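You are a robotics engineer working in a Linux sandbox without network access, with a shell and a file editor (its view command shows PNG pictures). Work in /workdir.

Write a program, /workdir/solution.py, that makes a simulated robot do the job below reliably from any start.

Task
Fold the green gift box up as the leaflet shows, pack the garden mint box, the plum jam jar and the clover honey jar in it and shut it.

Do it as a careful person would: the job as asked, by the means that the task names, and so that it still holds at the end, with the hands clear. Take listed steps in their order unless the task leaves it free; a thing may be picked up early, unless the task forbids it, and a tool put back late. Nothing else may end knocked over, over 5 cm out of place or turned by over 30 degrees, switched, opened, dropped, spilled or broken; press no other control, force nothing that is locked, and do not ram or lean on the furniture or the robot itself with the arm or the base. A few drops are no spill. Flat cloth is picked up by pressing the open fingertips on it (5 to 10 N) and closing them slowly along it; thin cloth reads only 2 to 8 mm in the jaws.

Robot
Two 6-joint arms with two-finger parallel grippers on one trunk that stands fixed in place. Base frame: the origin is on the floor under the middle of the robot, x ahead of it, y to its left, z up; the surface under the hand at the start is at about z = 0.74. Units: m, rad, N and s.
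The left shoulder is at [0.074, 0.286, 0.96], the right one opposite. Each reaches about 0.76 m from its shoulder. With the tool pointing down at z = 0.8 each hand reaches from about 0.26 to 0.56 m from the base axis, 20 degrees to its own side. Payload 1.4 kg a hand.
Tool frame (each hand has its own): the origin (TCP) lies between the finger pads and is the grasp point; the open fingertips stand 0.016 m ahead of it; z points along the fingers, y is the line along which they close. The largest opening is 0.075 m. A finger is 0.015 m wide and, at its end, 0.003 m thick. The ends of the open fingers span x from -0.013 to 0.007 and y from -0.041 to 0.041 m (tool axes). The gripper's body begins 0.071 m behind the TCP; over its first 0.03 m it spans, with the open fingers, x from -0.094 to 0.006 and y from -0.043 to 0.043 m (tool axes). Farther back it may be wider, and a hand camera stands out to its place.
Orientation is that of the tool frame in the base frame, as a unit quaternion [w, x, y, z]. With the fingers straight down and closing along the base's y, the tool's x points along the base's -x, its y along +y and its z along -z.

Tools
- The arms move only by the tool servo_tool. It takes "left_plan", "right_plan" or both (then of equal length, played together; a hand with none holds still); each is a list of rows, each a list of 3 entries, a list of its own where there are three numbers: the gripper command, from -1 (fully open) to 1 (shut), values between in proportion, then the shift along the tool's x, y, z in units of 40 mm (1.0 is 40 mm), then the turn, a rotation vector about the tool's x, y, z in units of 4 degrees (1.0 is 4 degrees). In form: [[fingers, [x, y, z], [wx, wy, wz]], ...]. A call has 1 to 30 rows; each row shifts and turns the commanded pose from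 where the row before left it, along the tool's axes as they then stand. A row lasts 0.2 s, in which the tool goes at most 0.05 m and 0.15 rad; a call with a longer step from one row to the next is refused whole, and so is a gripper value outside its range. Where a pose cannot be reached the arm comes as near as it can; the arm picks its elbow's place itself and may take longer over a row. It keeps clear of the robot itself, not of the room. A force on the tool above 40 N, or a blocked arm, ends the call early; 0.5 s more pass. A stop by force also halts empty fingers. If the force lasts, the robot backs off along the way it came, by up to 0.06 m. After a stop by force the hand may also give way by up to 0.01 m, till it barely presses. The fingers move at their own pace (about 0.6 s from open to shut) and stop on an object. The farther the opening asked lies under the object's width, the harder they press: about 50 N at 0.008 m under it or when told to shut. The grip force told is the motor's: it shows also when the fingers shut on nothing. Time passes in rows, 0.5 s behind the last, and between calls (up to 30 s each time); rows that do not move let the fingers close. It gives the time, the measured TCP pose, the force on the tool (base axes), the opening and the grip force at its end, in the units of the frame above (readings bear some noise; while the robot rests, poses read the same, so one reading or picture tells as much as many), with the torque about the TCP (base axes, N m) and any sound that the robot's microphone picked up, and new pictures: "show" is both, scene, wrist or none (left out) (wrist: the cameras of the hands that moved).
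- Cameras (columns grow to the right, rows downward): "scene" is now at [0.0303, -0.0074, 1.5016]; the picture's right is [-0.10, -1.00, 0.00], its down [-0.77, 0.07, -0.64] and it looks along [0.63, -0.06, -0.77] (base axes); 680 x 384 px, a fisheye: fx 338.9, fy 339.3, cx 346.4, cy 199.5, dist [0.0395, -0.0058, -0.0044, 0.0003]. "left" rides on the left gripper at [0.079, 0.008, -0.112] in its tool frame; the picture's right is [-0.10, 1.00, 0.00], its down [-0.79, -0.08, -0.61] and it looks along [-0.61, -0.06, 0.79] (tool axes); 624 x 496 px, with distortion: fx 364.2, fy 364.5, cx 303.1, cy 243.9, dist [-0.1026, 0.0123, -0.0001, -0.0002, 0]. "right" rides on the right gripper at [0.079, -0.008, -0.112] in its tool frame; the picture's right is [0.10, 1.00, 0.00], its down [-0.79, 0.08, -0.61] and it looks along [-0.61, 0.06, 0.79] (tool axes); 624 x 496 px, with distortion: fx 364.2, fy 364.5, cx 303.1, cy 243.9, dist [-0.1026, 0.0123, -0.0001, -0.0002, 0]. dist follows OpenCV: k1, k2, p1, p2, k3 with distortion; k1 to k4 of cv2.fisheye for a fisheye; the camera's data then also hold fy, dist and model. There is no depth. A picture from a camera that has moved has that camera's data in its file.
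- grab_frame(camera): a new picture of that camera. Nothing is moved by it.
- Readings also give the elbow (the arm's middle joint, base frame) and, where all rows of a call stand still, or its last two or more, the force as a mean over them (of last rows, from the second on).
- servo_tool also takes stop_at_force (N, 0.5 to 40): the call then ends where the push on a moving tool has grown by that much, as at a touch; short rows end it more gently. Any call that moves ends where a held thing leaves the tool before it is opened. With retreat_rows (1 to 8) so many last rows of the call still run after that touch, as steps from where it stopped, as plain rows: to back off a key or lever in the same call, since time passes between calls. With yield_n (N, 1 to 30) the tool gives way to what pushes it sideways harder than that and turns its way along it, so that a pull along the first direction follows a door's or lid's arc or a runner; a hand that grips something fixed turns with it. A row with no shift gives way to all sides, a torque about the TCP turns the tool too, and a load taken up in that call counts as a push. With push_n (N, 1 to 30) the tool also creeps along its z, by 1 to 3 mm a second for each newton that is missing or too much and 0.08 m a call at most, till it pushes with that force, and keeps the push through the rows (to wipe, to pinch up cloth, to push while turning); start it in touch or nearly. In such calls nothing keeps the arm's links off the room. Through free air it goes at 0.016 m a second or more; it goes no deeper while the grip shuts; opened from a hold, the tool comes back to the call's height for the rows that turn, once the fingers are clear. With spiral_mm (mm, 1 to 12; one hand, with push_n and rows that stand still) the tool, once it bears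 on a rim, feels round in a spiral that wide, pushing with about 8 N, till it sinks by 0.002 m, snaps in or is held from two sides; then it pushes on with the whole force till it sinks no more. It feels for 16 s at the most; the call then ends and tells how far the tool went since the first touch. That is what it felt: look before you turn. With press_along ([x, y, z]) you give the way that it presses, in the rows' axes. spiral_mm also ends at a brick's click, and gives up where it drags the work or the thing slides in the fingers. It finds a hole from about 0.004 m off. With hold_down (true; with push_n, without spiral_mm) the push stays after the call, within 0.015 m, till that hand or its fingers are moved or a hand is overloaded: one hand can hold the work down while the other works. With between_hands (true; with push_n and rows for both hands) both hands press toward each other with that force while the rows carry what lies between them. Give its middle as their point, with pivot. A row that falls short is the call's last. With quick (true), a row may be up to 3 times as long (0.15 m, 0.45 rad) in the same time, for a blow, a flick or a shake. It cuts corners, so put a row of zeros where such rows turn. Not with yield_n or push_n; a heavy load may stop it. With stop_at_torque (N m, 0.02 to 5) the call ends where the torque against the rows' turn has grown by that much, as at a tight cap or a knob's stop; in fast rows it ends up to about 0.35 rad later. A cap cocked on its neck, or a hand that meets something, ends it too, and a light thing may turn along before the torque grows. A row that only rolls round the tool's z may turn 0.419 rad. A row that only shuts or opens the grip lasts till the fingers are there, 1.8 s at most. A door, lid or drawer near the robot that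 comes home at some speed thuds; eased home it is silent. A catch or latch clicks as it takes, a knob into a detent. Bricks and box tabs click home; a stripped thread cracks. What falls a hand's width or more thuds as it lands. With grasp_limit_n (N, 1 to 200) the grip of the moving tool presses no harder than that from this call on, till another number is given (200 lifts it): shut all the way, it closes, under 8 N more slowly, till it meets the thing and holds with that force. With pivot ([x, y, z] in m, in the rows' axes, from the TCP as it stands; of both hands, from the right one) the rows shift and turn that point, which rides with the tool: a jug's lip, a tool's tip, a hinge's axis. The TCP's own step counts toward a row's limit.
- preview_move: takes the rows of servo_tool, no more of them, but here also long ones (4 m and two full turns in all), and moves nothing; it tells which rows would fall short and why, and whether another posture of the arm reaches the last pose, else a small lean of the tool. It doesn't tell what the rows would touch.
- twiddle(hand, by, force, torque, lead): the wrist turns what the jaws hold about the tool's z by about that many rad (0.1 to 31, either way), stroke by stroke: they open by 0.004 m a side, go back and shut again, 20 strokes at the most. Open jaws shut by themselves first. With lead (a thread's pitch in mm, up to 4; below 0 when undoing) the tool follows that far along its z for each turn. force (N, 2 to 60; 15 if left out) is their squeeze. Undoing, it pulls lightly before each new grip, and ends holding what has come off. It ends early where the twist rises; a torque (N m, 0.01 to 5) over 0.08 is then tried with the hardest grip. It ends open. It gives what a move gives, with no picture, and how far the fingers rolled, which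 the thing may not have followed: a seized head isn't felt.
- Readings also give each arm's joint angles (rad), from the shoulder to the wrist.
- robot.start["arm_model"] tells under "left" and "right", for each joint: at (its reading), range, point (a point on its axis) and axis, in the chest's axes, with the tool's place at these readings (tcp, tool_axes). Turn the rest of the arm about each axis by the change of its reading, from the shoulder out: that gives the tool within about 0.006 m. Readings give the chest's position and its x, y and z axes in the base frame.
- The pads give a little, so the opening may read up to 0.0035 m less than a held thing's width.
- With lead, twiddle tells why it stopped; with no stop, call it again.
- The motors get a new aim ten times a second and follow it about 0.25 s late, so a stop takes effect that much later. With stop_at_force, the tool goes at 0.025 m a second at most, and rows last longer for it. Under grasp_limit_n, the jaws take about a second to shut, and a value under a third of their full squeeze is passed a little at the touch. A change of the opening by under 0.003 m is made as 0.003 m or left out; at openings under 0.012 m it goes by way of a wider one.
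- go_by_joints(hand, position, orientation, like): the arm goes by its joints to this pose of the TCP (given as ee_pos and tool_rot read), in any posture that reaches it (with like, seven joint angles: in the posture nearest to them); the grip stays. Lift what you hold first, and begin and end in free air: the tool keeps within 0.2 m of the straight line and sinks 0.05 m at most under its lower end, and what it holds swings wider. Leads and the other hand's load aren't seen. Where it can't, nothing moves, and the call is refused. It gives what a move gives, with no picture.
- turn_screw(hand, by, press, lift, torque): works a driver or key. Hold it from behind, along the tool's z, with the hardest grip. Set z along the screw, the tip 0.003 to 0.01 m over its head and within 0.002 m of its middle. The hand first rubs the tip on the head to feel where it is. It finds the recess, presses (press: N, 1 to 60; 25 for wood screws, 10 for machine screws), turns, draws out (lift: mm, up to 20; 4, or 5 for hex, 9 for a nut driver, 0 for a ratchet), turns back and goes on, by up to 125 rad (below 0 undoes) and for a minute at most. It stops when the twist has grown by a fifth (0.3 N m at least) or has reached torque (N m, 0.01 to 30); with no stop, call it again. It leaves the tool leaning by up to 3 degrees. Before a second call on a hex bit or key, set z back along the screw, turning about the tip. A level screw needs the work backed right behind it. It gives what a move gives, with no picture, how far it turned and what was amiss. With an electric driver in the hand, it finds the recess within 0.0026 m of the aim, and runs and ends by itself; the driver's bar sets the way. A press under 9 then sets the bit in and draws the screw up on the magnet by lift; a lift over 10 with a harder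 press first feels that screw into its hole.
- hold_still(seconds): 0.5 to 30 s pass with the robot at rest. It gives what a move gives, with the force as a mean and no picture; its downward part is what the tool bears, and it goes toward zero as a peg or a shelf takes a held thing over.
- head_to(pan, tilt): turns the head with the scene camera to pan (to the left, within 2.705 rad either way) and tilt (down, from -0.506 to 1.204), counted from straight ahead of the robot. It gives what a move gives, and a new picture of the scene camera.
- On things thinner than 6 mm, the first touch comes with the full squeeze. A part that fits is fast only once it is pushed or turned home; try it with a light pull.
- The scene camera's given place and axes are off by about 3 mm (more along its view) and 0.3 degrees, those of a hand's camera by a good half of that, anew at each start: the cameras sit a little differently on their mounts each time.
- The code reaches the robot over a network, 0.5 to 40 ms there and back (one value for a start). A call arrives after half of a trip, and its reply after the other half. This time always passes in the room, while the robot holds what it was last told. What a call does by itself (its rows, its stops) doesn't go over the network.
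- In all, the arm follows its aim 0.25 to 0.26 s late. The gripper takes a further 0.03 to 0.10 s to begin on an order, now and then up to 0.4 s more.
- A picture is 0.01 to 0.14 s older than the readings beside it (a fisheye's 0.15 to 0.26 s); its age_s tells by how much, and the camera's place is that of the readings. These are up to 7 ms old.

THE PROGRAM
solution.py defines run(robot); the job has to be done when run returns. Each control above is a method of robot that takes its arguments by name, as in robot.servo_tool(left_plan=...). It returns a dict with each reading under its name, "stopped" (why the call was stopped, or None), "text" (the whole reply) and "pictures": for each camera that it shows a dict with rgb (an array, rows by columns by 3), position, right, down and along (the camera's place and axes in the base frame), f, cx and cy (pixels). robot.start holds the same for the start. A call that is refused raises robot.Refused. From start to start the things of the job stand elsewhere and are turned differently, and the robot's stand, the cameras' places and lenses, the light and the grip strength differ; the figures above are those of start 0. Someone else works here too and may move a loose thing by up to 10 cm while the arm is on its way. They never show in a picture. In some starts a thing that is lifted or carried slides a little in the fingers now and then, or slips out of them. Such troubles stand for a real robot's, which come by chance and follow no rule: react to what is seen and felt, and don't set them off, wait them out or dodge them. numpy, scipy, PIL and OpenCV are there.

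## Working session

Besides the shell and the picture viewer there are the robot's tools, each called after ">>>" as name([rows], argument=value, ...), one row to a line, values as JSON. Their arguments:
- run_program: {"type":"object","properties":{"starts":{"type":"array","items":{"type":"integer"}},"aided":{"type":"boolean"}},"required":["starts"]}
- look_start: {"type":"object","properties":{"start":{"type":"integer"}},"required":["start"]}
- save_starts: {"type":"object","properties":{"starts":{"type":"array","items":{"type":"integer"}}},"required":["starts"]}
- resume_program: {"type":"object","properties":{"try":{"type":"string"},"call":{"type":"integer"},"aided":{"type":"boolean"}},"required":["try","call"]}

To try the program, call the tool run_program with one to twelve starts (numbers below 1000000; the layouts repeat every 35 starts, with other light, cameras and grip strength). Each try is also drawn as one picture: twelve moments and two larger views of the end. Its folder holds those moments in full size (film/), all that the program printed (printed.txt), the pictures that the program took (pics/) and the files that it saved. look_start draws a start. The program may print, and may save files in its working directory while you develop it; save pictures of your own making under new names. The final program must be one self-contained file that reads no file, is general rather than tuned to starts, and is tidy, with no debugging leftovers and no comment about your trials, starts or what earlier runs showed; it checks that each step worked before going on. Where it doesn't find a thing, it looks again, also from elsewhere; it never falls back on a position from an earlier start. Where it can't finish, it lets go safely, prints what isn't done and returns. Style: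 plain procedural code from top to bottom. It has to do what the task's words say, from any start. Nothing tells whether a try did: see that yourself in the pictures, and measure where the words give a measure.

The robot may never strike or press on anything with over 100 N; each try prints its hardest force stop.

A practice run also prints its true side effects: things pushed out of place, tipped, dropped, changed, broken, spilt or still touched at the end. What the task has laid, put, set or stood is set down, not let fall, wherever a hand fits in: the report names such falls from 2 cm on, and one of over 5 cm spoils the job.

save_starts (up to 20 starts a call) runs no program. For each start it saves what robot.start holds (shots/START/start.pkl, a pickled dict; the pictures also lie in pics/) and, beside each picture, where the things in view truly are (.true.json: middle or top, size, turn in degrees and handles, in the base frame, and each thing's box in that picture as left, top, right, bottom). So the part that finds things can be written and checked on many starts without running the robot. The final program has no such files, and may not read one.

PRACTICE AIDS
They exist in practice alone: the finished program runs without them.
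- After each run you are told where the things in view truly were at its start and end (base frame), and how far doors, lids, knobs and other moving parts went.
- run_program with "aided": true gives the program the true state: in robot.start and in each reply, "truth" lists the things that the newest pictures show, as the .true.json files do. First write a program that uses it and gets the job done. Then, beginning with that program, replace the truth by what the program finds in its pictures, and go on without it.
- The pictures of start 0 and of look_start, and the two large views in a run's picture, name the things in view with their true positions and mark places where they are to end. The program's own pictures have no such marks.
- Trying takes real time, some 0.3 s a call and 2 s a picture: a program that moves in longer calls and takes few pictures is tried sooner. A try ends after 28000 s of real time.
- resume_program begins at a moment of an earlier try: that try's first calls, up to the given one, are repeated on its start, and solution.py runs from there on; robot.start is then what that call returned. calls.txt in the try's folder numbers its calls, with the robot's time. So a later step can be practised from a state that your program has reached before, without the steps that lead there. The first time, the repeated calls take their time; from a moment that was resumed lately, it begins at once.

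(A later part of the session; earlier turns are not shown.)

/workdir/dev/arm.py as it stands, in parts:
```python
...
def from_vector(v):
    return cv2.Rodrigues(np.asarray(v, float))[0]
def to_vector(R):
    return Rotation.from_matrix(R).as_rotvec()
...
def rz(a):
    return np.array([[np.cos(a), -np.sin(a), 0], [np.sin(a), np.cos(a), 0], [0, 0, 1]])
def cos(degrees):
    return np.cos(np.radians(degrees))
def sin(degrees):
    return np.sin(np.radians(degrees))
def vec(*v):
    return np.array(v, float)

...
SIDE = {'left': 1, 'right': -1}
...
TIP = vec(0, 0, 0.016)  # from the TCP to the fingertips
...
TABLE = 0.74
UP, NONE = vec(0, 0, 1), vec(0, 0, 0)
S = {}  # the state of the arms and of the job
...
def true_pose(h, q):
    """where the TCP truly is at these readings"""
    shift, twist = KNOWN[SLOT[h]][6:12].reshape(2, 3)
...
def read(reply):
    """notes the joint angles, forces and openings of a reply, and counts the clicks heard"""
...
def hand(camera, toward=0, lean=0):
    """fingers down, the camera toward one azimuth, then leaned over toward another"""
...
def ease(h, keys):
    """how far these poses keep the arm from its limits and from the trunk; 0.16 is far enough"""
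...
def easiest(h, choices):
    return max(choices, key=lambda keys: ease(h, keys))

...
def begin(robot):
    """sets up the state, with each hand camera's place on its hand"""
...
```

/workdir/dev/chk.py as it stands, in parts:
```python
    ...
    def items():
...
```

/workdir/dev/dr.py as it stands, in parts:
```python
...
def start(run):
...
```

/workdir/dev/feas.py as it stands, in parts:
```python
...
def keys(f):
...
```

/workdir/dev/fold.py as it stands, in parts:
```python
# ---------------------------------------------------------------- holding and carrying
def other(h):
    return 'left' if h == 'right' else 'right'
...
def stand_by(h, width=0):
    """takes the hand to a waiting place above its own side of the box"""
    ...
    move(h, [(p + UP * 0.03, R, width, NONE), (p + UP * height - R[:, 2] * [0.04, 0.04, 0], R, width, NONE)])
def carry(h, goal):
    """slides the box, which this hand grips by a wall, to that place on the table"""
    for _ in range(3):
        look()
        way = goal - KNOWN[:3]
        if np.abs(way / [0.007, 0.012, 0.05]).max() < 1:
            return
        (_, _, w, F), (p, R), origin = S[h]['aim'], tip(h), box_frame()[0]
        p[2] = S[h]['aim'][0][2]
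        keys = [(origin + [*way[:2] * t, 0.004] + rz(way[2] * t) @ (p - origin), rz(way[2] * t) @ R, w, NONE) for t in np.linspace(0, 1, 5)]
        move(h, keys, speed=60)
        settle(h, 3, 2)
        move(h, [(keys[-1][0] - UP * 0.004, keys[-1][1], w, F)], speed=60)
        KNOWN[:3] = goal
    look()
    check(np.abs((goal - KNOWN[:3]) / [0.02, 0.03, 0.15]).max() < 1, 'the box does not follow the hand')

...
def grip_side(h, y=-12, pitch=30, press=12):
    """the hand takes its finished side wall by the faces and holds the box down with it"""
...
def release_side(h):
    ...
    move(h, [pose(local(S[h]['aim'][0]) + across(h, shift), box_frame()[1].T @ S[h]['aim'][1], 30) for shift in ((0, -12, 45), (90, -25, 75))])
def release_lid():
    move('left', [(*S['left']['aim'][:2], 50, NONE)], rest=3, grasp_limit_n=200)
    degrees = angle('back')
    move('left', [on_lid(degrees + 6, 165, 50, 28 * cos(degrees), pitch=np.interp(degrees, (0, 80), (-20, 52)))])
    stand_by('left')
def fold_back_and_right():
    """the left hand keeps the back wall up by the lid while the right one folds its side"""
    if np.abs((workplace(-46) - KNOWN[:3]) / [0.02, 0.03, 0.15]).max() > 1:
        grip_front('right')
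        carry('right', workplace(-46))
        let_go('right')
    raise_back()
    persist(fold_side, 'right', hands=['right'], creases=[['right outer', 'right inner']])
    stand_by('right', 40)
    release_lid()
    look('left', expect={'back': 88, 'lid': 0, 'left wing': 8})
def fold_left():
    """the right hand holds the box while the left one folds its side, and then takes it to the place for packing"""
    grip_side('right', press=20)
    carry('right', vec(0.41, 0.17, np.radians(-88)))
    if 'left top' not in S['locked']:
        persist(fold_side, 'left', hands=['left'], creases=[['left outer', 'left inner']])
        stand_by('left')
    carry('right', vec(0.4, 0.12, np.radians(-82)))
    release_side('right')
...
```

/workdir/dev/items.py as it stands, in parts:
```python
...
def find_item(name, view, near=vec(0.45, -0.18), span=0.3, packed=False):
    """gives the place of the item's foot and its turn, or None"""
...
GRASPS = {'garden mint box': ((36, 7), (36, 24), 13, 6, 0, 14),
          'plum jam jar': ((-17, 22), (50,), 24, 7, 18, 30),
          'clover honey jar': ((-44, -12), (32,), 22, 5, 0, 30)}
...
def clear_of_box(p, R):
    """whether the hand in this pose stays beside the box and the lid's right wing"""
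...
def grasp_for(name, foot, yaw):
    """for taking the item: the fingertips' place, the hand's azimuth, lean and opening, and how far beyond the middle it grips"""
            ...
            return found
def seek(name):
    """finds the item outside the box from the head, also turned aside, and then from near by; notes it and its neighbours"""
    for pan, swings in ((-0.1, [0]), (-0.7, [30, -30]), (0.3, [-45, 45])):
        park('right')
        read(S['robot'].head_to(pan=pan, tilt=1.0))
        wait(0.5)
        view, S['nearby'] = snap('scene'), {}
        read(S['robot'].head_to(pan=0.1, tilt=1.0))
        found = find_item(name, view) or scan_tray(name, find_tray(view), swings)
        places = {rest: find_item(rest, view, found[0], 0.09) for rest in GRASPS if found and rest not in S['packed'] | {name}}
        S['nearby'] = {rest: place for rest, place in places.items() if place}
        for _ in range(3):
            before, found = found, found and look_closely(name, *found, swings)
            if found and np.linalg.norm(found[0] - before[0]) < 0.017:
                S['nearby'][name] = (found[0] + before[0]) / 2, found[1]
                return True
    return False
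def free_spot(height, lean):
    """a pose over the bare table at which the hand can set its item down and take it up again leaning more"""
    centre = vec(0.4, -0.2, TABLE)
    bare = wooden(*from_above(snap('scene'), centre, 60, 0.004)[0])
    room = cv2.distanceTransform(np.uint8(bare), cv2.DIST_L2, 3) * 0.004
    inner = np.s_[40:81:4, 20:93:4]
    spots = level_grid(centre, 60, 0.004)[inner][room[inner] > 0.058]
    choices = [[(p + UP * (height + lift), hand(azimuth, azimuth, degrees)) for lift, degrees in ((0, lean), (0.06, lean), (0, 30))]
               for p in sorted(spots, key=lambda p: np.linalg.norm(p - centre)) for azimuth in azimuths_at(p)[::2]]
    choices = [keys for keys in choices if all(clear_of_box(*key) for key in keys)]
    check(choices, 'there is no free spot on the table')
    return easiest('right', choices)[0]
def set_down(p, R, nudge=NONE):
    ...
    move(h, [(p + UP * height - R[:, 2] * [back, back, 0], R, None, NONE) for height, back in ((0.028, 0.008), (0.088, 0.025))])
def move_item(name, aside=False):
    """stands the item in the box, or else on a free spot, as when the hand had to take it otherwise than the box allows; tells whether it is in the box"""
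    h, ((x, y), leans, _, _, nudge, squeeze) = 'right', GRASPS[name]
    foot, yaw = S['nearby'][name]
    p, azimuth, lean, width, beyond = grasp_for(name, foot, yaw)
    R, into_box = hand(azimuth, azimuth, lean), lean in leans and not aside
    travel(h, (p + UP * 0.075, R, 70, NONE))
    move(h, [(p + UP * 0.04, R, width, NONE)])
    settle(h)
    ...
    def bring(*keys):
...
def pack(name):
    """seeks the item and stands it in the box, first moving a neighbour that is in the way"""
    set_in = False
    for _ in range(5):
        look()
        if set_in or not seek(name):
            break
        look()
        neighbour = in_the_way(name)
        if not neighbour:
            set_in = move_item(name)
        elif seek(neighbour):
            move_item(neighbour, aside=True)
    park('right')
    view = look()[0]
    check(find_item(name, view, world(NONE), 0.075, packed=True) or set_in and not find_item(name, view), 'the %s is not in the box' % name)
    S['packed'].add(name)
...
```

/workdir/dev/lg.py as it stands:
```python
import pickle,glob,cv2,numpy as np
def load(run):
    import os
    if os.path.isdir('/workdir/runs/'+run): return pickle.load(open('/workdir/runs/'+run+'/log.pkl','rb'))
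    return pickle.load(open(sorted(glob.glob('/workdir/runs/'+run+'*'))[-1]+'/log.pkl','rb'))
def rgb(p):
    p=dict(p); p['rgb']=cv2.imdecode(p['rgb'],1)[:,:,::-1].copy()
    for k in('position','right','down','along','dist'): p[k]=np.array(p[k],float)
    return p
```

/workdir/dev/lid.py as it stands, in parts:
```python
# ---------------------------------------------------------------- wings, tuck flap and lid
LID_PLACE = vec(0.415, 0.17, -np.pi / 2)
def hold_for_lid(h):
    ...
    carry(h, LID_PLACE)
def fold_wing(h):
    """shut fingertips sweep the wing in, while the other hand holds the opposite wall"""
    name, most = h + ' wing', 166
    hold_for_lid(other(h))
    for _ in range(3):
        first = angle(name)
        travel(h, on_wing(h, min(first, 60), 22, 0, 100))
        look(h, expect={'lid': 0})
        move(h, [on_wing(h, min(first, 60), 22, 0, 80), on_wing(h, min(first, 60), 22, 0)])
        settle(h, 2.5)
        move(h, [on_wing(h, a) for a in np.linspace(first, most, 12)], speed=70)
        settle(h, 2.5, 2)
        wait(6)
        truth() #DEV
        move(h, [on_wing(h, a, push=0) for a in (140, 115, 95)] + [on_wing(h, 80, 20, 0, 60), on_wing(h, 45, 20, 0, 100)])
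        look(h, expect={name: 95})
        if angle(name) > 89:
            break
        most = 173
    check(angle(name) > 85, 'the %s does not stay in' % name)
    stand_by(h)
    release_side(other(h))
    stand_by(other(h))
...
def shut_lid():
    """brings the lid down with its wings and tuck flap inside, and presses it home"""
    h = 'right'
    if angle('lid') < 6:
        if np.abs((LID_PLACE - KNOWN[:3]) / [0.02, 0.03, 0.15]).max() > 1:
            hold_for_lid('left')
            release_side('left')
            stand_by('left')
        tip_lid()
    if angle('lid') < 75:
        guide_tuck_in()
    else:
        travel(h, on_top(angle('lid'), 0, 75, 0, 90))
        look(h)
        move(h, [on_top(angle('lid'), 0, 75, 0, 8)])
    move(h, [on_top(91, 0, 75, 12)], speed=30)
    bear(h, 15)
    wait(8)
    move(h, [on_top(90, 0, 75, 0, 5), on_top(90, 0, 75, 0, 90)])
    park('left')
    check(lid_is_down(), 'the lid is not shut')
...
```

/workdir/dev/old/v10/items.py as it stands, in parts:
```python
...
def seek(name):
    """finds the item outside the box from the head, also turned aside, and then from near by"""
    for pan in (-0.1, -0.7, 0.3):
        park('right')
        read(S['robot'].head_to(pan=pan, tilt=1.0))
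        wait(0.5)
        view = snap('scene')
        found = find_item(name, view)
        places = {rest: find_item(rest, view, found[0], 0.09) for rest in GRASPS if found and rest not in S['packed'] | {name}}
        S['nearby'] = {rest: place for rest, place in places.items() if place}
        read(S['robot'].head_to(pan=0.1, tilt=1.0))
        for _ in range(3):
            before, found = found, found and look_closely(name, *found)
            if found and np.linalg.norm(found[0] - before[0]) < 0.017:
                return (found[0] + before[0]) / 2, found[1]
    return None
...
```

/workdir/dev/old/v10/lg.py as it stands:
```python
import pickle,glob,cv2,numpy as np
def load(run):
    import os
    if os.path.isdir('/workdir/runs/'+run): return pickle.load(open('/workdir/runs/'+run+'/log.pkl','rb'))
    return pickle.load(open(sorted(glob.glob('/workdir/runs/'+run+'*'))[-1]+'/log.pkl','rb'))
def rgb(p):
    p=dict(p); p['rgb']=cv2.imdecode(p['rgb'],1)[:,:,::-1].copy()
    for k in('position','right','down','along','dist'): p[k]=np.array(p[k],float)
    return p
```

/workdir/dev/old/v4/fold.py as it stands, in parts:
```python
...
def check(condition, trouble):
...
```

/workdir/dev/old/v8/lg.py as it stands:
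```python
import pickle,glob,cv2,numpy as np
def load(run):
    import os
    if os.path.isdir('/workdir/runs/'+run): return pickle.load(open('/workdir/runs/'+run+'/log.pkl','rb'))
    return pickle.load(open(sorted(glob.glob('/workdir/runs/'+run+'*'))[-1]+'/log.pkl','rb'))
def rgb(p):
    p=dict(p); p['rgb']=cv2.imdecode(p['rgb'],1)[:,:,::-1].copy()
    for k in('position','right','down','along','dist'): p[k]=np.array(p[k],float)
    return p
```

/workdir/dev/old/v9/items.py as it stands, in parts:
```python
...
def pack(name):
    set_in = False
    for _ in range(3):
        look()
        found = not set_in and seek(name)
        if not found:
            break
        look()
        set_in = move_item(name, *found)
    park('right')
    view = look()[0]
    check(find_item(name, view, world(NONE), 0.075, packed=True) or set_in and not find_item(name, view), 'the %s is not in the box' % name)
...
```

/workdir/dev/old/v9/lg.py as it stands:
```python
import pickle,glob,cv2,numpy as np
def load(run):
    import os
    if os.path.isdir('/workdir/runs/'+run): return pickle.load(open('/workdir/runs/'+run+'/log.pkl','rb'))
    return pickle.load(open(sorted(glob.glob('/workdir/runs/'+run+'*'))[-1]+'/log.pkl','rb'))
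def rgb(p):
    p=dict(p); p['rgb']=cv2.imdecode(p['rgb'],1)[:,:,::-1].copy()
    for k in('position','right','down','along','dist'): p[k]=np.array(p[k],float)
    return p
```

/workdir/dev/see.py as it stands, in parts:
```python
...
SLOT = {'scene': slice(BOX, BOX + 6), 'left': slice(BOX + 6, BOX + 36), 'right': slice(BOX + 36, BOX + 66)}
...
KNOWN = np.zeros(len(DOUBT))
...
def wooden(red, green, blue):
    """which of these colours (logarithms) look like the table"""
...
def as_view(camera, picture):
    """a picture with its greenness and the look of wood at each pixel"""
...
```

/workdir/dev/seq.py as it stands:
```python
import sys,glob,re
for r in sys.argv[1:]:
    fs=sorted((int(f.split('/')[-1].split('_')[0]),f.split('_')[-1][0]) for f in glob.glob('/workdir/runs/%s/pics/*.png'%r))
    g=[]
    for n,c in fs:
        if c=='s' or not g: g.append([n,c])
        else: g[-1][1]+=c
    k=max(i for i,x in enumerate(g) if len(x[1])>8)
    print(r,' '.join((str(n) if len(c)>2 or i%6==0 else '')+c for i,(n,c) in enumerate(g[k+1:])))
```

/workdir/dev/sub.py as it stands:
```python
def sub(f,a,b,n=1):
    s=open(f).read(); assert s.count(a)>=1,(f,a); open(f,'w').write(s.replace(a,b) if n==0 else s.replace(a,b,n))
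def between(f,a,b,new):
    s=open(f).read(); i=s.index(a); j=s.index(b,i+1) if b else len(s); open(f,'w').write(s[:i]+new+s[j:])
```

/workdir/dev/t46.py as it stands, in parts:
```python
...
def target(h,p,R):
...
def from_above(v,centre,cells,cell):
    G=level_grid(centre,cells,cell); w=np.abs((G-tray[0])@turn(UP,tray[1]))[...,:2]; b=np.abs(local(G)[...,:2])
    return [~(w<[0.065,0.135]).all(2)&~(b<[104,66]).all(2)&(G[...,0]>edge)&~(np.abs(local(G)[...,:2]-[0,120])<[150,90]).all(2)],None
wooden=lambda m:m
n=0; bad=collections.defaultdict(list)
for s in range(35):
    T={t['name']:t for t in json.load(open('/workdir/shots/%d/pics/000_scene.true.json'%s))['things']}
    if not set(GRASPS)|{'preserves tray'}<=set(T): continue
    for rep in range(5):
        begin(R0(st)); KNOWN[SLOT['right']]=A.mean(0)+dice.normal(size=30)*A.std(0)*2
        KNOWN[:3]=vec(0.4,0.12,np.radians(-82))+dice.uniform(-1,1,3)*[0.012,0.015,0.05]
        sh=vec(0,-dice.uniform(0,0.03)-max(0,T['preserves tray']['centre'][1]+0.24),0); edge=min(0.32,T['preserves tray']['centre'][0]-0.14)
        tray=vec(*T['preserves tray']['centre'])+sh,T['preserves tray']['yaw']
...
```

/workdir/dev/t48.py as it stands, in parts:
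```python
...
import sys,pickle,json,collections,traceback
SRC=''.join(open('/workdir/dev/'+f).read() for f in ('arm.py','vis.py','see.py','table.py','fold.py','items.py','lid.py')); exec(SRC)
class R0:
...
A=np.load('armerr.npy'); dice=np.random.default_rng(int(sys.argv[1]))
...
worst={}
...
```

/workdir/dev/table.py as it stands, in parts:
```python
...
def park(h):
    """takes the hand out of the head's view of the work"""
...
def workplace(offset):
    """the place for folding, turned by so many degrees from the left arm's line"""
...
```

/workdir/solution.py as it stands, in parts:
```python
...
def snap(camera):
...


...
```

View /workdir/dev/t.jpg

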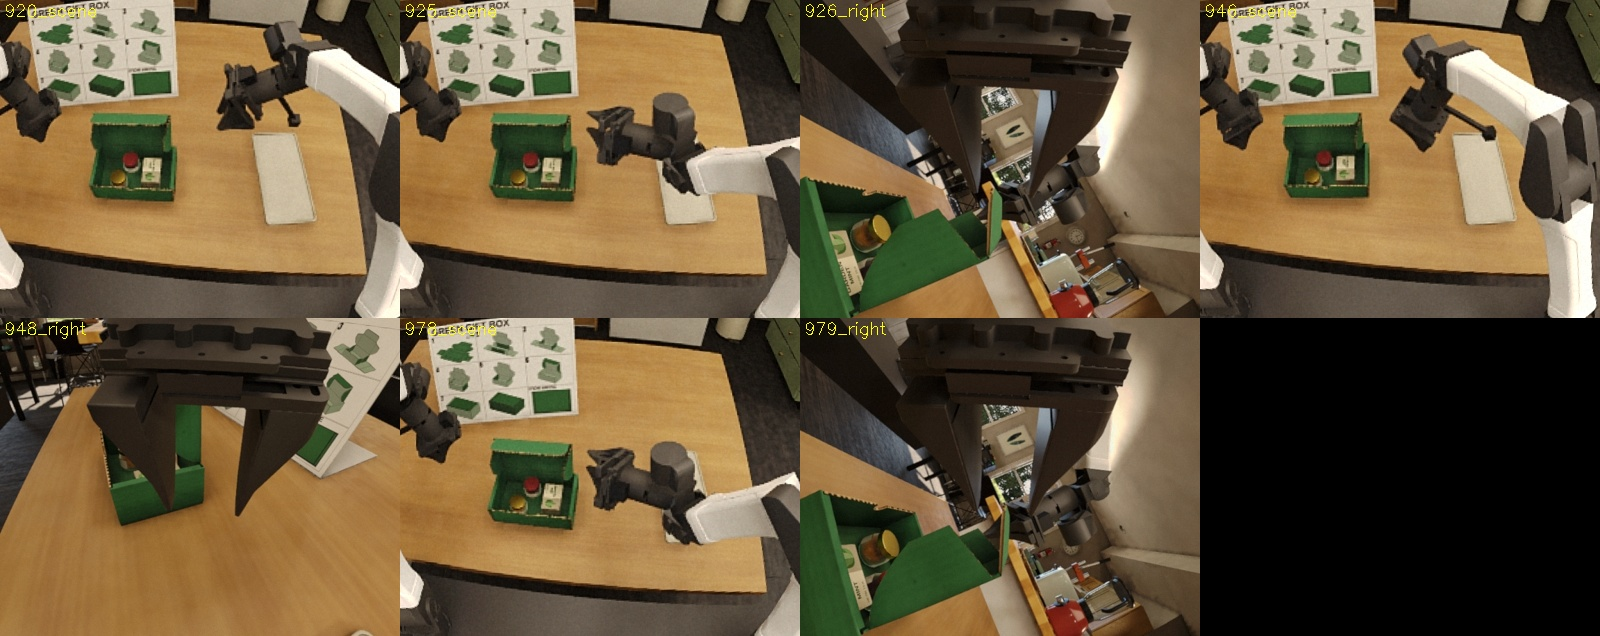

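```bash
cd /workdir/dev; python3 - <<'E'
from sub import *
sub('fold.py',"def carry(h, goal):","def is_at(place):\n    return np.abs((place - KNOWN[:3]) / [0.02, 0.03, 0.15]).max() < 1\ndef carry(h, goal):")
sub('fold.py',"check(np.abs((goal - KNOWN[:3]) / [0.02, 0.03, 0.15]).max() < 1,","check(is_at(goal),")
sub('fold.py',"if np.abs((workplace(-46) - KNOWN[:3]) / [0.02, 0.03, 0.15]).max() > 1:","if not is_at(workplace(-46)):")
sub('fold.py',"carry('right', vec(0.4, 0.12, np.radians(-82)))","carry('right', PACK_PLACE)")
sub('fold.py',"def other(h):","PACK_PLACE, LID_PLACE = vec(0.4, 0.12, np.radians(-82)), vec(0.415, 0.17, -np.pi / 2)  # x, y and turn of the box\ndef other(h):")
sub('fold.py',"def release_lid():",'''def hold_at(h, place):
    stand_by(h, 40)
    grip_side(h, *((-12, 30) if h == 'right' else (-16, 46)))
    carry(h, place)
def bring_box(place, afterward):
    """the left hand slides the open box to that place, unless it is there"""
    if not is_at(place):
        hold_at('left', place)
        release_side('left')
        afterward('left')
def release_lid():''')
between('lid.py',"LID_PLACE = vec(","def fold_wing(h):","")
sub('lid.py',"hold_for_lid(other(h))","hold_at(other(h), LID_PLACE)")
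sub('lid.py',"""        if np.abs((LID_PLACE - KNOWN[:3]) / [0.02, 0.03, 0.15]).max() > 1:
            hold_for_lid('left')
            release_side('left')
            stand_by('left')
""","        bring_box(LID_PLACE, stand_by)\n")
sub('items.py',"def seek(name):",'''def make_room(foot):
    """brings the box to the place for packing, or to the left of it if the item stands too near that place to be taken"""
    beside = (foot[:2] - PACK_PLACE[:2]) @ rz(PACK_PLACE[2])[:2, 0]
    bring_box(PACK_PLACE if beside > 0.195 else LID_PLACE + [0, 0.05, 0], park)
def seek(name):''')
sub('items.py',"""        places = {rest: find_item(rest, view, found[0], 0.09) for rest in GRASPS if found and rest not in S['packed'] | {name}}
""","""        if not found:
            continue
        places = {rest: find_item(rest, view, found[0], 0.09) for rest in GRASPS if rest not in S['packed'] | {name}}
""")
sub('items.py',"""if place}
        for _ in range(3):
""","""if place}
        make_room(found[0])
        for _ in range(3):
""")
sub('items.py',"set_in = move_item(name)\n","set_in = move_item(name, aside=KNOWN[1] > PACK_PLACE[1] + 0.06)\n")
sub('items.py',"def move_item(name, aside=False):","def move_item(name, aside):")
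sub('items.py',"inner = np.s_[40:81:4, 20:93:4]","inner = np.s_[36:85:4, 12:87:2]")
E
head -8 lid.py; sed -i 's/move_item(name)/move_item(name,False)/g; s/&(G\[...,0\]>edge)/\&(G[...,0]>edge)\&(G[...,1]>-0.4)/; s/A.std(0)\*2/A.std(0)*1.2/' t46.py; python3 - <<'E'
from sub import *
sub('t46.py',"""    if not set(GRASPS)|{'preserves tray'}<=set(T): continue
    for rep in range(5):
""","""    for f in ('left','right'): T.update({t['name']:t for t in json.load(open('/workdir/shots/%d/pics/000_%s.true.json'%(s,f)))['things']})
    if not set(GRASPS)<=set(T): continue
    T.setdefault('preserves tray',T['clover honey jar'])
    for rep in range(2):
""")
sub('t46.py',"""max(0,T['preserves tray']['centre'][1]+0.24),0)""","""max(0,T['preserves tray']['centre'][1]+0.135*abs(cos(T['preserves tray']['yaw']))+0.065*abs(sin(T['preserves tray']['yaw']))+0.125),0)""")
sub('t46.py',"if not move_item(name,False):\n                    p,R","if not move_item(name,rep==1):\n                    p,R")
E
python3 t46.py 1; python3 - <<'E'
import sys; sys.argv=['',0,0]
exec(open('t48.py').read())
for s in range(60):
    begin(R0(st)); worst={}
    for h in SIDE: KNOWN[SLOT[h]]=A.mean(0)+dice.normal(size=30)*A.std(0)*1.1
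    a=dice.uniform(0,360); KNOWN[:3]=PACK_PLACE+(s>30)*vec(0.08*cos(a),0.08*sin(a),0)
    for h in SIDE: park(h)
    bring_box(LID_PLACE+[0,0.05,0],park); bring_box(PACK_PLACE,park)
    if worst: print(s,int(a),min(worst.items(),key=lambda x:x[1]))
E
```

```text
# ---------------------------------------------------------------- wings, tuck flap and lid
def fold_wing(h):
    """shut fingertips sweep the wing in, while the other hand holds the opposite wall"""
    name, most = h + ' wing', 166
    hold_at(other(h), LID_PLACE)
    for _ in range(3):
        first = angle(name)
210
('there is no free spot on the table', 0)  6 [(2, 'gard', -1.0), (2, 'plum', -1.0), (2, 'clov', -1.0), (28, 'gard', -1.0), (28, 'plum', -1.0), (28, 'clov', -1.0)]
fails 0 of 0
```

```bash
cd /workdir/dev; sed -i 's/inner = np.s_\[36:85:4, 12:87:2\]/inner = np.s_[30:103:3, 14:87:4]/' items.py; time python3 t46.py 1; python3 t46.py 2; ./mk tidy
```

```text
210
210
('move_item', 1520) bring((spot + UP * 0.065, turned, 0, NONE)) 2 [(30, 'gard', -0.67), (30, 'gard', -0.37)]
real	1m5.823s
user	1m5.986s
sys	0m0.032s
```

```bash
cd /workdir/dev; python3 - <<'E'
from sub import *
sub('items.py',"""    choices = [keys for keys in choices if all(clear_of_box(*key) for key in keys)]
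""","""    choices = [keys + [halfway(S['right']['aim'], keys[1])] for keys in choices if all(clear_of_box(*key) for key in keys)]
""")
sub('items.py',"def free_spot(","""def halfway(a, b):
    return (a[0] + b[0]) / 2, a[1] @ from_vector(to_vector(a[1].T @ b[1]) / 2)
def free_spot(""")
sub('arm.py',"    return max(choices, key=lambda keys: ease(h, keys))","    return next((keys for keys in choices if ease(h, keys) >= 0.16), None) or max(choices, key=lambda keys: ease(h, keys))")
E
time (python3 t46.py 2 & python3 t46.py 3; wait); (python3 t46.py 4 & python3 t46.py 5; wait); ./mk tidy
```

```text
210
('move_item', 1522) bring((spot + UP * 0.065, turned, 0, NONE)) 2 [(30, 'gard', -0.33), (30, 'gard', -0.29)]
('release_item', 1487) move(h, [(p + UP * height - R[:, 2] * [back, back, 0], R, None, NONE)  2 [(30, 'gard', -0.07), (30, 'gard', -0.04)]
210
('move_item', 1522) bring((spot + UP * 0.065, turned, 0, NONE)) 2 [(30, 'gard', -0.3), (30, 'gard', -0.22)]
('release_item', 1487) move(h, [(p + UP * height - R[:, 2] * [back, back, 0], R, None, NONE)  2 [(30, 'gard', -0.05), (30, 'gard', -0.04)]
210
('move_item', 1522) bring((spot + UP * 0.065, turned, 0, NONE)) 1 [(30, 'gard', -0.2)]
('release_item', 1487) move(h, [(p + UP * height - R[:, 2] * [back, back, 0], R, None, NONE)  1 [(30, 'gard', -0.06)]
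210
('move_item', 1522) bring((spot + UP * 0.065, turned, 0, NONE)) 1 [(30, 'gard', -0.34)]
('release_item', 1487) move(h, [(p + UP * height - R[:, 2] * [back, back, 0], R, None, NONE)  1 [(30, 'gard', -0.08)]
real	0m38.658s
user	1m16.402s
sys	0m0.052s
```

```bash
cd /workdir/dev; sed 's/for s in range(35)/f0=free_spot\ndef free_spot(height,lean):\n    k=f0(height,lean); a=S["right"]["aim"]; print(lean,a[0],k[0],round(ease("right",[k]),2)); [print(ik("right",a[0]+(k[0]+UP*0.065-a[0])*t-(R:=a[1]@from_vector(t*to_vector(a[1].T@k[1])))@TIP,R)) for t in (0,.25,.5,.75,1) if name[0]=="g"]; return k\nfor s in [30]/' t46.py > t49.py; python3 t49.py 2 | head -14
```

```text
-24 [ 0.62599167 -0.31025513  0.8119916 ] [ 0.4       -0.336      0.7529916] 0.16
(array([-0.21376831,  1.18334226,  0.72948173,  1.10848428, -0.40221985,
        1.87027045]), np.float64(0.18872954511256412))
(array([-0.25174228,  1.42465829,  0.24017101,  1.58713282, -0.40490968,
        1.29656917]), np.float64(-0.05451030504516163))
(array([-0.24023314,  1.42905117,  0.24017101,  1.76054421, -0.30834832,
        0.79716655]), np.float64(-0.22554421263228241))
(array([-0.18819442,  1.32451657,  0.44971996,  1.75565797, -0.16125687,
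        0.3740209 ]), np.float64(-0.22065796675142613))
(array([-1.05489309e-01,  1.00690139e+00,  1.07236363e+00,  1.48120664e+00,
        2.11379074e-17,  1.70308749e-16]), np.float64(0.053793355135116405))
-24 [ 0.62569327 -0.29939748  0.81188678] [ 0.4        -0.336       0.75288678] 0.16
(array([-0.19355205,  1.15963436,  0.77692964,  1.07624004, -0.39970859,
        1.89205831]), np.float64(0.1669416930322396))
```

```bash
cd /workdir/dev; python3 - <<'E'
from sub import *
sub('items.py',"""    choices = [keys + [halfway(S['right']['aim'], keys[1])] for keys in choices if""","""    choices = [keys for keys in choices if""")
between('items.py',"def halfway(a, b):","def free_spot(",'''def way_to(p, R):
    """key poses that take the held item there, as the joints would turn but no lower than it ends"""
    poses = [true_pose('right', q) for q in np.linspace(S['right']['target'], target('right', p, R), 7)[1:]]
    return [(np.maximum(tcp + axes @ TIP, [-1, -1, p[2]]), axes, 0, NONE) for tcp, axes in poses]
''')
sub('items.py',"bring((spot + UP * 0.065, turned, 0, NONE))","bring(*way_to(spot + UP * 0.065, turned))")
sub('items.py',"((0, lean), (0.06, lean), (0, 30))","((0, lean), (0.08, lean), (0, 30))")
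E
time (python3 t46.py 2 & python3 t46.py 3; wait); (python3 t46.py 4 & python3 t46.py 5; wait); ./mk tidy
```

```text
210
210
210
210
real	0m35.199s
user	1m9.814s
sys	0m0.068s
```

>>> run_program(starts=[155])

```text
start 155: the program ran to its end; ended at 991 s after 814 calls; force stops 0; side effects: gift tray was pushed out of place; picture: runs/113_start155/film.png
truly, at the start (base frame, m): green gift box middle [0.328, 0.26, 0.741], turned -89.0 degrees; garden mint box middle [0.312, -0.044, 0.758], turned 11.0 degrees; green gift box inside top [0.332, 0.26, 0.743], turned -89.0 degrees; plum jam jar middle [0.343, -0.207, 0.764], turned 11.0 degrees; clover honey jar middle [0.328, -0.125, 0.764], turned 11.0 degrees; preserves tray middle [0.327, -0.123, 0.745], turned 11.0 degrees; green gift box right inner wall middle [0.333, 0.061, 0.741], turned to 0.0 degrees (shut 90.0, open 0.0); green gift box right wall top middle [0.332, 0.095, 0.741], turned to 0.0 degrees (shut 90.0, open 0.0); green gift box right front ear middle [0.242, 0.136, 0.741], turned to -0.0 degrees (shut 90.0, open 0.0); green gift box front wall middle [0.238, 0.258, 0.741], turned to 0.0 degrees (shut 90.0, open 0.0); green gift box right outer wall middle [0.332, 0.13, 0.741], turned to -0.0 degrees (shut 90.0, open 0.0); green gift box right back ear middle [0.421, 0.141, 0.741], turned to 0.0 degrees (shut 90.0, open 0.0); green gift box back wall middle [0.419, 0.262, 0.741], turned to -0.0 degrees (shut 90.0, open 0.0); green gift box left front ear middle [0.236, 0.379, 0.741], turned to -0.0 degrees (shut 90.0, open 0.0); green gift box left outer wall middle [0.325, 0.39, 0.741], turned to -0.0 degrees (shut 90.0, open 0.0); green gift box right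 lid wing middle [0.511, 0.154, 0.741], turned to 0.0 degrees (shut 90.0, open 0.0)
truly, at the end (base frame, m): green gift box middle [0.394, 0.113, 0.741], turned -82.0 degrees; garden mint box middle [0.559, -0.13, 0.753], turned 109.0 degrees; green gift box inside top [0.398, 0.114, 0.743], turned -82.0 degrees; plum jam jar middle [0.343, -0.339, 0.764], turned 9.0 degrees; clover honey jar middle [0.331, -0.257, 0.764], turned 8.0 degrees; green gift box right lid wing middle [0.47, 0.012, 0.863], turned to -1.2 degrees (shut 90.0, open 0.0); green gift box right wall top middle [0.407, 0.019, 0.805], turned to 88.2 degrees (shut 90.0, open 0.0); green gift box right outer wall middle [0.407, 0.016, 0.773], turned to 89.6 degrees (shut 90.0, open 0.0); preserves tray middle [0.33, -0.255, 0.745], turned 8.0 degrees; green gift box left lid wing middle [0.442, 0.231, 0.863], turned to -3.2 degrees (shut 90.0, open 0.0); green gift box lid middle [0.455, 0.122, 0.862], turned to -1.1 degrees (shut 90.0, open 0.0); green gift box left wall top middle [0.381, 0.208, 0.805], turned to 89.1 degrees (shut 90.0, open 0.0); green gift box tuck flap middle [0.458, 0.122, 0.947], turned to -1.2 degrees (shut 90.0, open 0.0); green gift box back wall middle [0.453, 0.121, 0.773], turned to 89.3 degrees (shut 90.0, open 0.0); green gift box left front ear middle [0.348, 0.203, 0.772], turned to 89.5 degrees (shut 90.0, open 0.0); green gift box left inner wall middle [0.382, 0.204, 0.774], turned to 90.2 degrees (shut 90.0, open 0.0)
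truly, parts that move: green gift box right inner wall turns from 90 (shut) to 0 (open) degrees: 0 at the start, -0.1 to 140 on the way, 91.2 at the end; green gift box right wall top turns from 90 (shut) to 0 (open) degrees: 0 at the start, -1.2 to 90.6 on the way, 88.2 at the end; green gift box right front ear turns from 90 (shut) to 0 (open) degrees: -0 at the start, -72.3 to 157.4 on the way, 89.5 at the end; green gift box front wall turns from 90 (shut) to 0 (open) degrees: 0 at the start, 0 to 159.2 on the way, 89.3 at the end; green gift box right outer wall turns from 90 (shut) to 0 (open) degrees: -0 at the start, -0.1 to 90.4 on the way, 89.6 at the end; green gift box right back ear turns from 90 (shut) to 0 (open) degrees: 0 at the start, 0 to 148.8 on the way, 89.5 at the end; green gift box back wall turns from 90 (shut) to 0 (open) degrees: -0 at the start, -0.2 to 91.2 on the way, 89.3 at the end; green gift box left front ear turns from 90 (shut) to 0 (open) degrees: -0 at the start, -72.3 to 155 on the way, 89.5 at the end
RuntimeError: a place is out of the right arm's reach
```

```bash
cd /workdir/dev; ./sm 113 | tail -22 | cut -c1-170; python3 - <<'E'
from lg import load
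log=load('113_start155')
print(' '.join('%d%s'%(i,''.join(c[0] for c in e[3]['pictures'])) for i,e in enumerate(log) if i>690 and e[1]=='grab_frame'))
E
```

```text
== 113_start155
2 Trying again, as a place is out of the right arm's reach
1  raise RuntimeError(trouble)
1 RuntimeError: a place is out of the right arm's reach
garde None plum None clove None 
692s 729s 734s 742s 747s 751r 752s 762r 769s 784s 785r 786s 791s 795r 796s 802s 803r 804s 809s 813r 814s
```

```bash
cd /workdir/dev; grep -A1 'File ' ../runs/113_start155/out.txt | tail -14 | cut -c1-130; RAW=1 N=4 python3 dr.py 113_start155 769 784 795 814; python3 -c "
import cv2; im=cv2.imread('t.jpg'); cv2.imwrite('t.jpg',cv2.resize(im,None,fx=0.6,fy=0.6))"
```

```text
  File "solution.py", line 861, in persist
    return step(*arguments)
  File "solution.py", line 1548, in pack
    set_in = move_item(name, aside=KNOWN[1] > PACK_PLACE[1] + 0.06)
  File "solution.py", line 1496, in move_item
    travel(h, (p + UP * 0.075, R, 70, NONE))
--
  File "solution.py", line 265, in travel
    q = target(h, p, R)
  File "solution.py", line 145, in target
    check(margin > -0.08, "a place is out of the %s arm's reach" % h)
--
  File "solution.py", line 118, in check
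    raise RuntimeError(trouble)
```

View /workdir/dev/t.jpg

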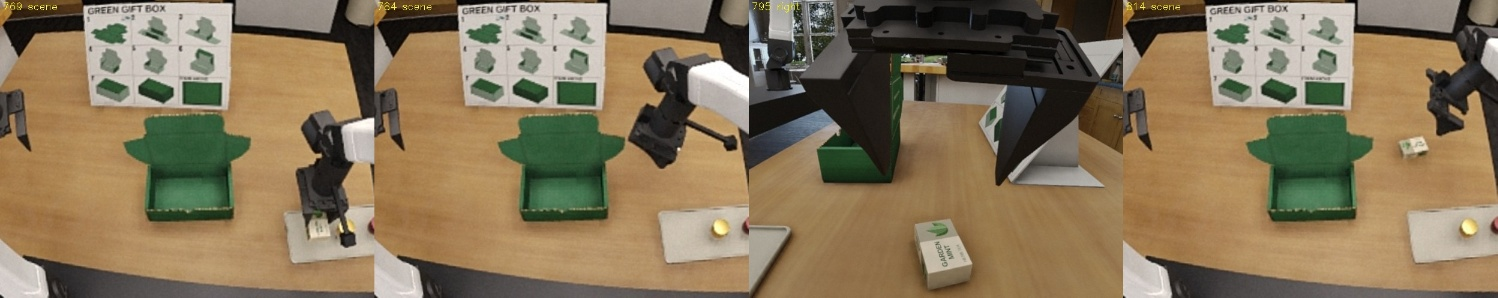

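```bash
cd /workdir/dev; cat > t50.py <<'E'
from dr import *
import dr
exec(open('fold.py').read()+open('items.py').read(),dr.__dict__)
from dr import *
log=start('113_start155'); KNOWN[:]=log[770][3]['known']; S['side']=-0.42
ims=[]
for n in (747,769):
    v=as_view('scene',rgb(log[n][3]['pictures']['scene'])); dr.snap=lambda c:v; S['view']=v
    for lean in (-24,-12,0,12):
        p,R=free_spot(0.013,lean); az=np.degrees(np.arctan2(R[0,1],-R[1,1]))
        print(n,lean,p,az,[round(float(ease('right',[(p+UP*z,hand(az,az,l))])),2) for z,l in ((0,lean),(0.08,lean),(0,30))])
    ims.append(np.uint8(wooden(*from_above(v,vec(0.4,-0.2,TABLE),60,0.004)[0]))[::-1,::-1]*255)
v=as_view('scene',rgb(log[747][3]['pictures']['scene'])); S['nearby']={k:find_item(k,v) for k in GRASPS}; print(S['nearby']); k='garden mint box'; print(grasp_for(k,*S['nearby'][k]))
foot,yaw=S['nearby'][k]
for az in (yaw,yaw+180): print(az,[ (l,round(float(ease('right',[(foot+UP*z,hand(az,az,l)) for z in (0.013,0.088)])),2)) for l in (36,24,12,0,-12,-24)])
E
python3 t50.py
```

```text
747 -24 [ 0.448 -0.176  0.753] -72.27676338311369 [0.16, 0.16, 0.16]
747 -12 [ 0.448 -0.176  0.753] -117.27676338311369 [0.16, 0.16, 0.16]
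747 0 [ 0.448 -0.176  0.753] -162.2767633831137 [0.16, 0.16, 0.16]
747 12 [ 0.448 -0.176  0.753] -162.2767633831137 [0.16, 0.16, 0.16]
769 -24 [ 0.568 -0.128  0.753] -86.29479007058387 [-0.92, -1.04, 0.16]
769 -12 [ 0.568 -0.128  0.753] -56.29479007058387 [0.16, 0.03, -0.57]
769 0 [ 0.556 -0.128  0.753] -70.87477397921293 [0.08, -0.12, -0.0]
769 12 [ 0.52  -0.096  0.753] -156.08375458238066 [0.16, 0.16, 0.16]
{'garden mint box': (array([ 0.321, -0.175,  0.744]), np.int64(8)), 'plum jam jar': (array([ 0.345, -0.34 ,  0.744]), 0), 'clover honey jar': (array([ 0.334, -0.259,  0.744]), 0)}
(array([ 0.321, -0.175,  0.757]), np.int64(188), 0, 70, 0)
8 [(36, -0.88), (24, -0.83), (12, -0.78), (0, -0.72), (-12, -0.67), (-24, -0.62)]
188 [(36, -0.06), (24, 0.01), (12, 0.1), (0, 0.16), (-12, 0.16), (-24, 0.16)]
```

```bash
cd /workdir/dev; python3 - <<'E'
from sub import *
sub('items.py',"from_above(snap('scene'), centre, 60, 0.004)","from_above(S['overview'], centre, 60, 0.004)")
sub('items.py',"        view, S['nearby'] = snap('scene'), {}\n","        view = snap('scene')\n        S.update(overview=view, nearby={})\n")
sub('items.py',"""    check(choices, 'there is no free spot on the table')
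""","""    check(any(ease('right', keys) > 0 for keys in choices), 'there is no free spot on the table')
""")
E
./mk tidy pack 113; cat >> ../solution.py <<'E'
_fs=free_spot
def free_spot(height,lean):
    if 'hack' in S: return _fs(height,lean)
    S['hack']=1
    return vec(0.385,-0.04,TABLE+height),hand(195,195,lean)
E
```

```text
(no output)
```

```bash
cd /workdir/dev; cat mk | head -30; grep -i mark ../runs/113_start155/out.txt | tail -3
```

```text
#!/usr/bin/env python3
# mk LASTSTAGE [MARK RUN...]
import sys,os,glob,pickle,re
os.chdir('/workdir/dev')
src=''.join(open(f).read() for f in ['arm.py','vis.py','see.py','table.py','fold.py','items.py','lid.py','dbg.py','stages.py'] if os.path.exists(f))
src+='\nLAST=%r\n'%sys.argv[1]
if len(sys.argv)>2:
    R={}
    for pat in sys.argv[3:]:
      for run in sorted(glob.glob('/workdir/runs/'+pat+'*')):
        m=re.findall(r'MARK %s (\d+)'%sys.argv[2],open(run+'/out.txt').read())
        if not m: continue
        n=int(m[-1])+int(open(run+'/calls.txt').read().strip().split('\n')[-1].split()[0])-pickle.load(open(run+'/log.pkl','rb'))[-1][0]
        R[sys.argv[2],run]=pickle.load(open(run+'/marks.pkl','rb'))[sys.argv[2]]
        print('resume',os.path.basename(run),n)
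    src+='\nRESUME=%r\n'%R
open('/workdir/solution.py','w').write(src); compile(src,'s','exec')
MARK right 627
MARK left 739
    f(); mark(name)
```

```bash
cd /workdir/dev; ./mk tidy left 113; cat >> ../solution.py <<'E'
_fs=free_spot
def free_spot(height,lean):
    if 'hack' in S: return _fs(height,lean)
    S['hack']=1
    return vec(0.385,-0.04,TABLE+height),hand(195,195,lean)
E
```

```text
resume 113_start155 739
```

>>> resume_program(try="113_start155", call=739)

```text
start 155: the program ran to its end; ended at 1448 s after 508 calls; force stops 0; side effects: none; picture: runs/114_start155/film.png
truly, at the start (base frame, m): green gift box middle [0.328, 0.26, 0.741], turned -89.0 degrees; garden mint box middle [0.312, -0.044, 0.758], turned 11.0 degrees; green gift box inside top [0.332, 0.26, 0.743], turned -89.0 degrees; plum jam jar middle [0.343, -0.207, 0.764], turned 11.0 degrees; clover honey jar middle [0.328, -0.125, 0.764], turned 11.0 degrees; preserves tray middle [0.327, -0.123, 0.745], turned 11.0 degrees; green gift box right inner wall middle [0.333, 0.061, 0.741], turned to 0.0 degrees (shut 90.0, open 0.0); green gift box right wall top middle [0.332, 0.095, 0.741], turned to 0.0 degrees (shut 90.0, open 0.0); green gift box right front ear middle [0.242, 0.136, 0.741], turned to -0.0 degrees (shut 90.0, open 0.0); green gift box front wall middle [0.238, 0.258, 0.741], turned to 0.0 degrees (shut 90.0, open 0.0); green gift box right outer wall middle [0.332, 0.13, 0.741], turned to -0.0 degrees (shut 90.0, open 0.0); green gift box right back ear middle [0.421, 0.141, 0.741], turned to 0.0 degrees (shut 90.0, open 0.0); green gift box back wall middle [0.419, 0.262, 0.741], turned to -0.0 degrees (shut 90.0, open 0.0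); green gift box left front ear middle [0.236, 0.379, 0.741], turned to -0.0 degrees (shut 90.0, open 0.0); green gift box left outer wall middle [0.325, 0.39, 0.741], turned to -0.0 degrees (shut 90.0, open 0.0); green gift box right lid wing middle [0.511, 0.154, 0.741], turned to 0.0 degrees (shut 90.0, open 0.0)
truly, at the end (base frame, m): green gift box middle [0.413, 0.162, 0.741], turned -90.0 degrees; clover honey jar middle [0.402, 0.195, 0.762], turned -45.0 degrees; green gift box left wall top middle [0.414, 0.257, 0.805], turned to 83.1 degrees (shut 90.0, open 0.0); green gift box left outer wall middle [0.414, 0.261, 0.773], turned to 89.6 degrees (shut 90.0, open 0.0); green gift box left inner wall middle [0.414, 0.253, 0.774], turned to 96.2 degrees (shut 90.0, open 0.0); green gift box left lid wing middle [0.415, 0.249, 0.779], turned to 89.1 degrees (shut 90.0, open 0.0); green gift box lid middle [0.414, 0.162, 0.802], turned to 91.1 degrees (shut 90.0, open 0.0); green gift box front wall middle [0.354, 0.162, 0.773], turned to 89.2 degrees (shut 90.0, open 0.0); green gift box tuck flap middle [0.357, 0.162, 0.772], turned to 88.5 degrees (shut 90.0, open 0.0); preserves tray middle [0.339, -0.135, 0.745], turned 9.0 degrees; green gift box right wall top middle [0.413, 0.067, 0.805], turned to 86.7 degrees (shut 90.0, open 0.0)
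truly, parts that move: green gift box right inner wall turns from 90 (shut) to 0 (open) degrees: 0 at the start, -0.1 to 140 on the way, 92.6 at the end; green gift box right wall top turns from 90 (shut) to 0 (open) degrees: 0 at the start, -1.2 to 90.6 on the way, 86.7 at the end; green gift box right front ear turns from 90 (shut) to 0 (open) degrees: -0 at the start, -72.3 to 157.4 on the way, 89.5 at the end; green gift box front wall turns from 90 (shut) to 0 (open) degrees: 0 at the start, 0 to 159.2 on the way, 89.2 at the end; green gift box right outer wall turns from 90 (shut) to 0 (open) degrees: -0 at the start, -0.1 to 90.5 on the way, 89.6 at the end; green gift box right back ear turns from 90 (shut) to 0 (open) degrees: 0 at the start, 0 to 148.8 on the way, 89.5 at the end; green gift box back wall turns from 90 (shut) to 0 (open) degrees: -0 at the start, -0.2 to 91.2 on the way, 91.2 at the end; green gift box left front ear turns from 90 (shut) to 0 (open) degrees: -0 at the start, -72.3 to 155 on the way, 89.5 at the end
```

```bash
cd /workdir/dev; ./sm 114 | tail -8 | cut -c1-170; python3 - <<'E'
from lg import load,rgb
import cv2,numpy as np
log=load('114_start155')
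ns=[i for i,e in enumerate(log) if e[1]=='grab_frame' and 'scene' in e[3]['pictures']]
print(ns)
import re
m=int(re.findall(r'MARK pack (\d+)',open('/workdir/runs/114_start155/out.txt').read())[-1]); ns=[n for n in ns if n<=m]
ims=[]
for k in np.linspace(0,len(ns)-1,15).astype(int):
    im=rgb(log[ns[k]][3]['pictures']['scene'])['rgb'][130:310,220:560,::-1].copy(); cv2.putText(im,str(ns[k]),(4,16),0,0.55,(0,0,255),1); ims.append(im)
cv2.imwrite('t.jpg',np.vstack([np.hstack(ims[i:i+5]) for i in range(0,15,5)]))
E
```

```text
== 114_start155
plum None clove None clove None 
[3, 8, 13, 34, 39, 45, 55, 62, 73, 99, 104, 110, 124, 131, 142, 152, 163, 166, 167, 172, 177, 189, 194, 199, 215, 227, 230, 231, 236, 241, 257, 278, 281, 288, 297, 301, 303, 310, 312, 324, 334, 336, 344, 346, 359, 372, 376, 379, 384, 387, 393, 403, 410, 421, 432, 437, 440, 448, 458, 462, 466, 470, 474, 477, 487, 493, 508]
```

View /workdir/dev/t.jpg

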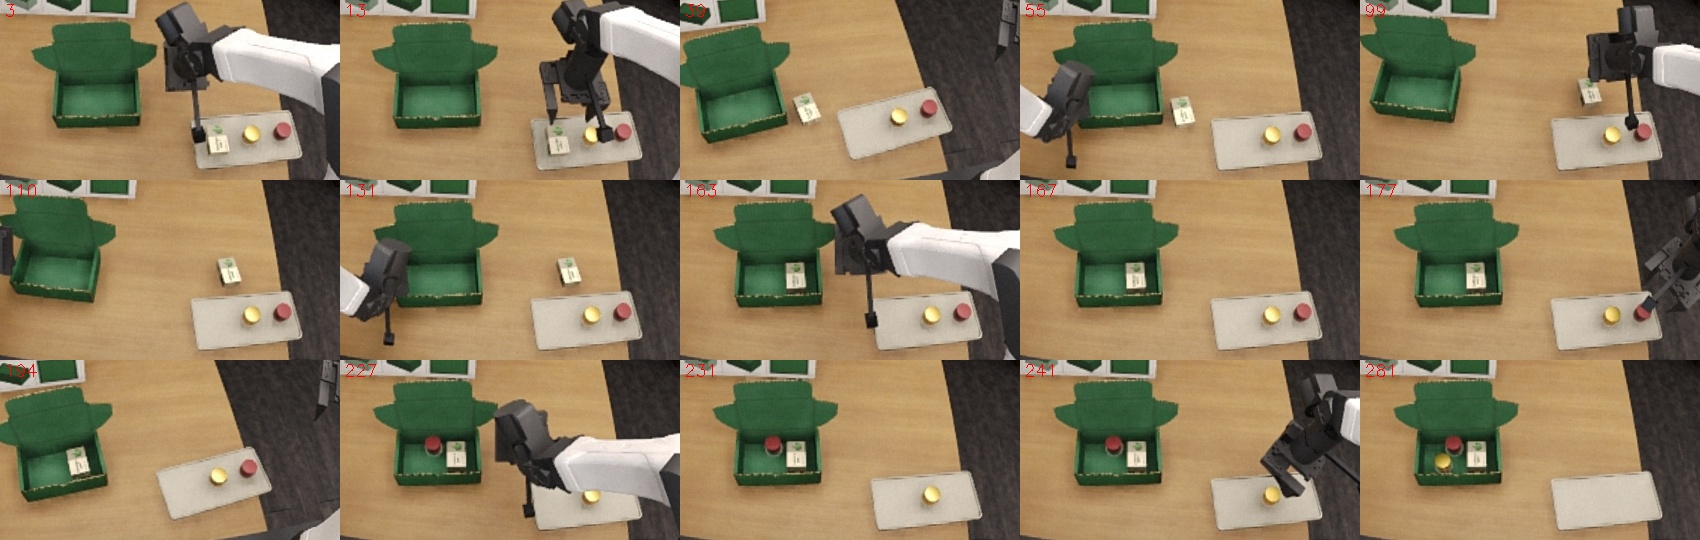

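```bash
cd /workdir/dev; python3 - <<'E'
from sub import *
sub('items.py',"    set_in = False\n    for _ in range(5):","    set_in = False\n    for _ in range(6):")
E
./fin; python3 t48.py 1 10; grep -c -E 'hack|DEV|truth' ../solution.py; python3 -m pyflakes ../solution.py 2>&1 | head; mkdir -p old/v16; cp arm.py vis.py see.py table.py fold.py items.py lid.py main.py old/v16/; cp ../solution.py old/final_d.py
```

```text
2204 lines
fails 0 of 10
0
python3.13: No module named pyflakes
```

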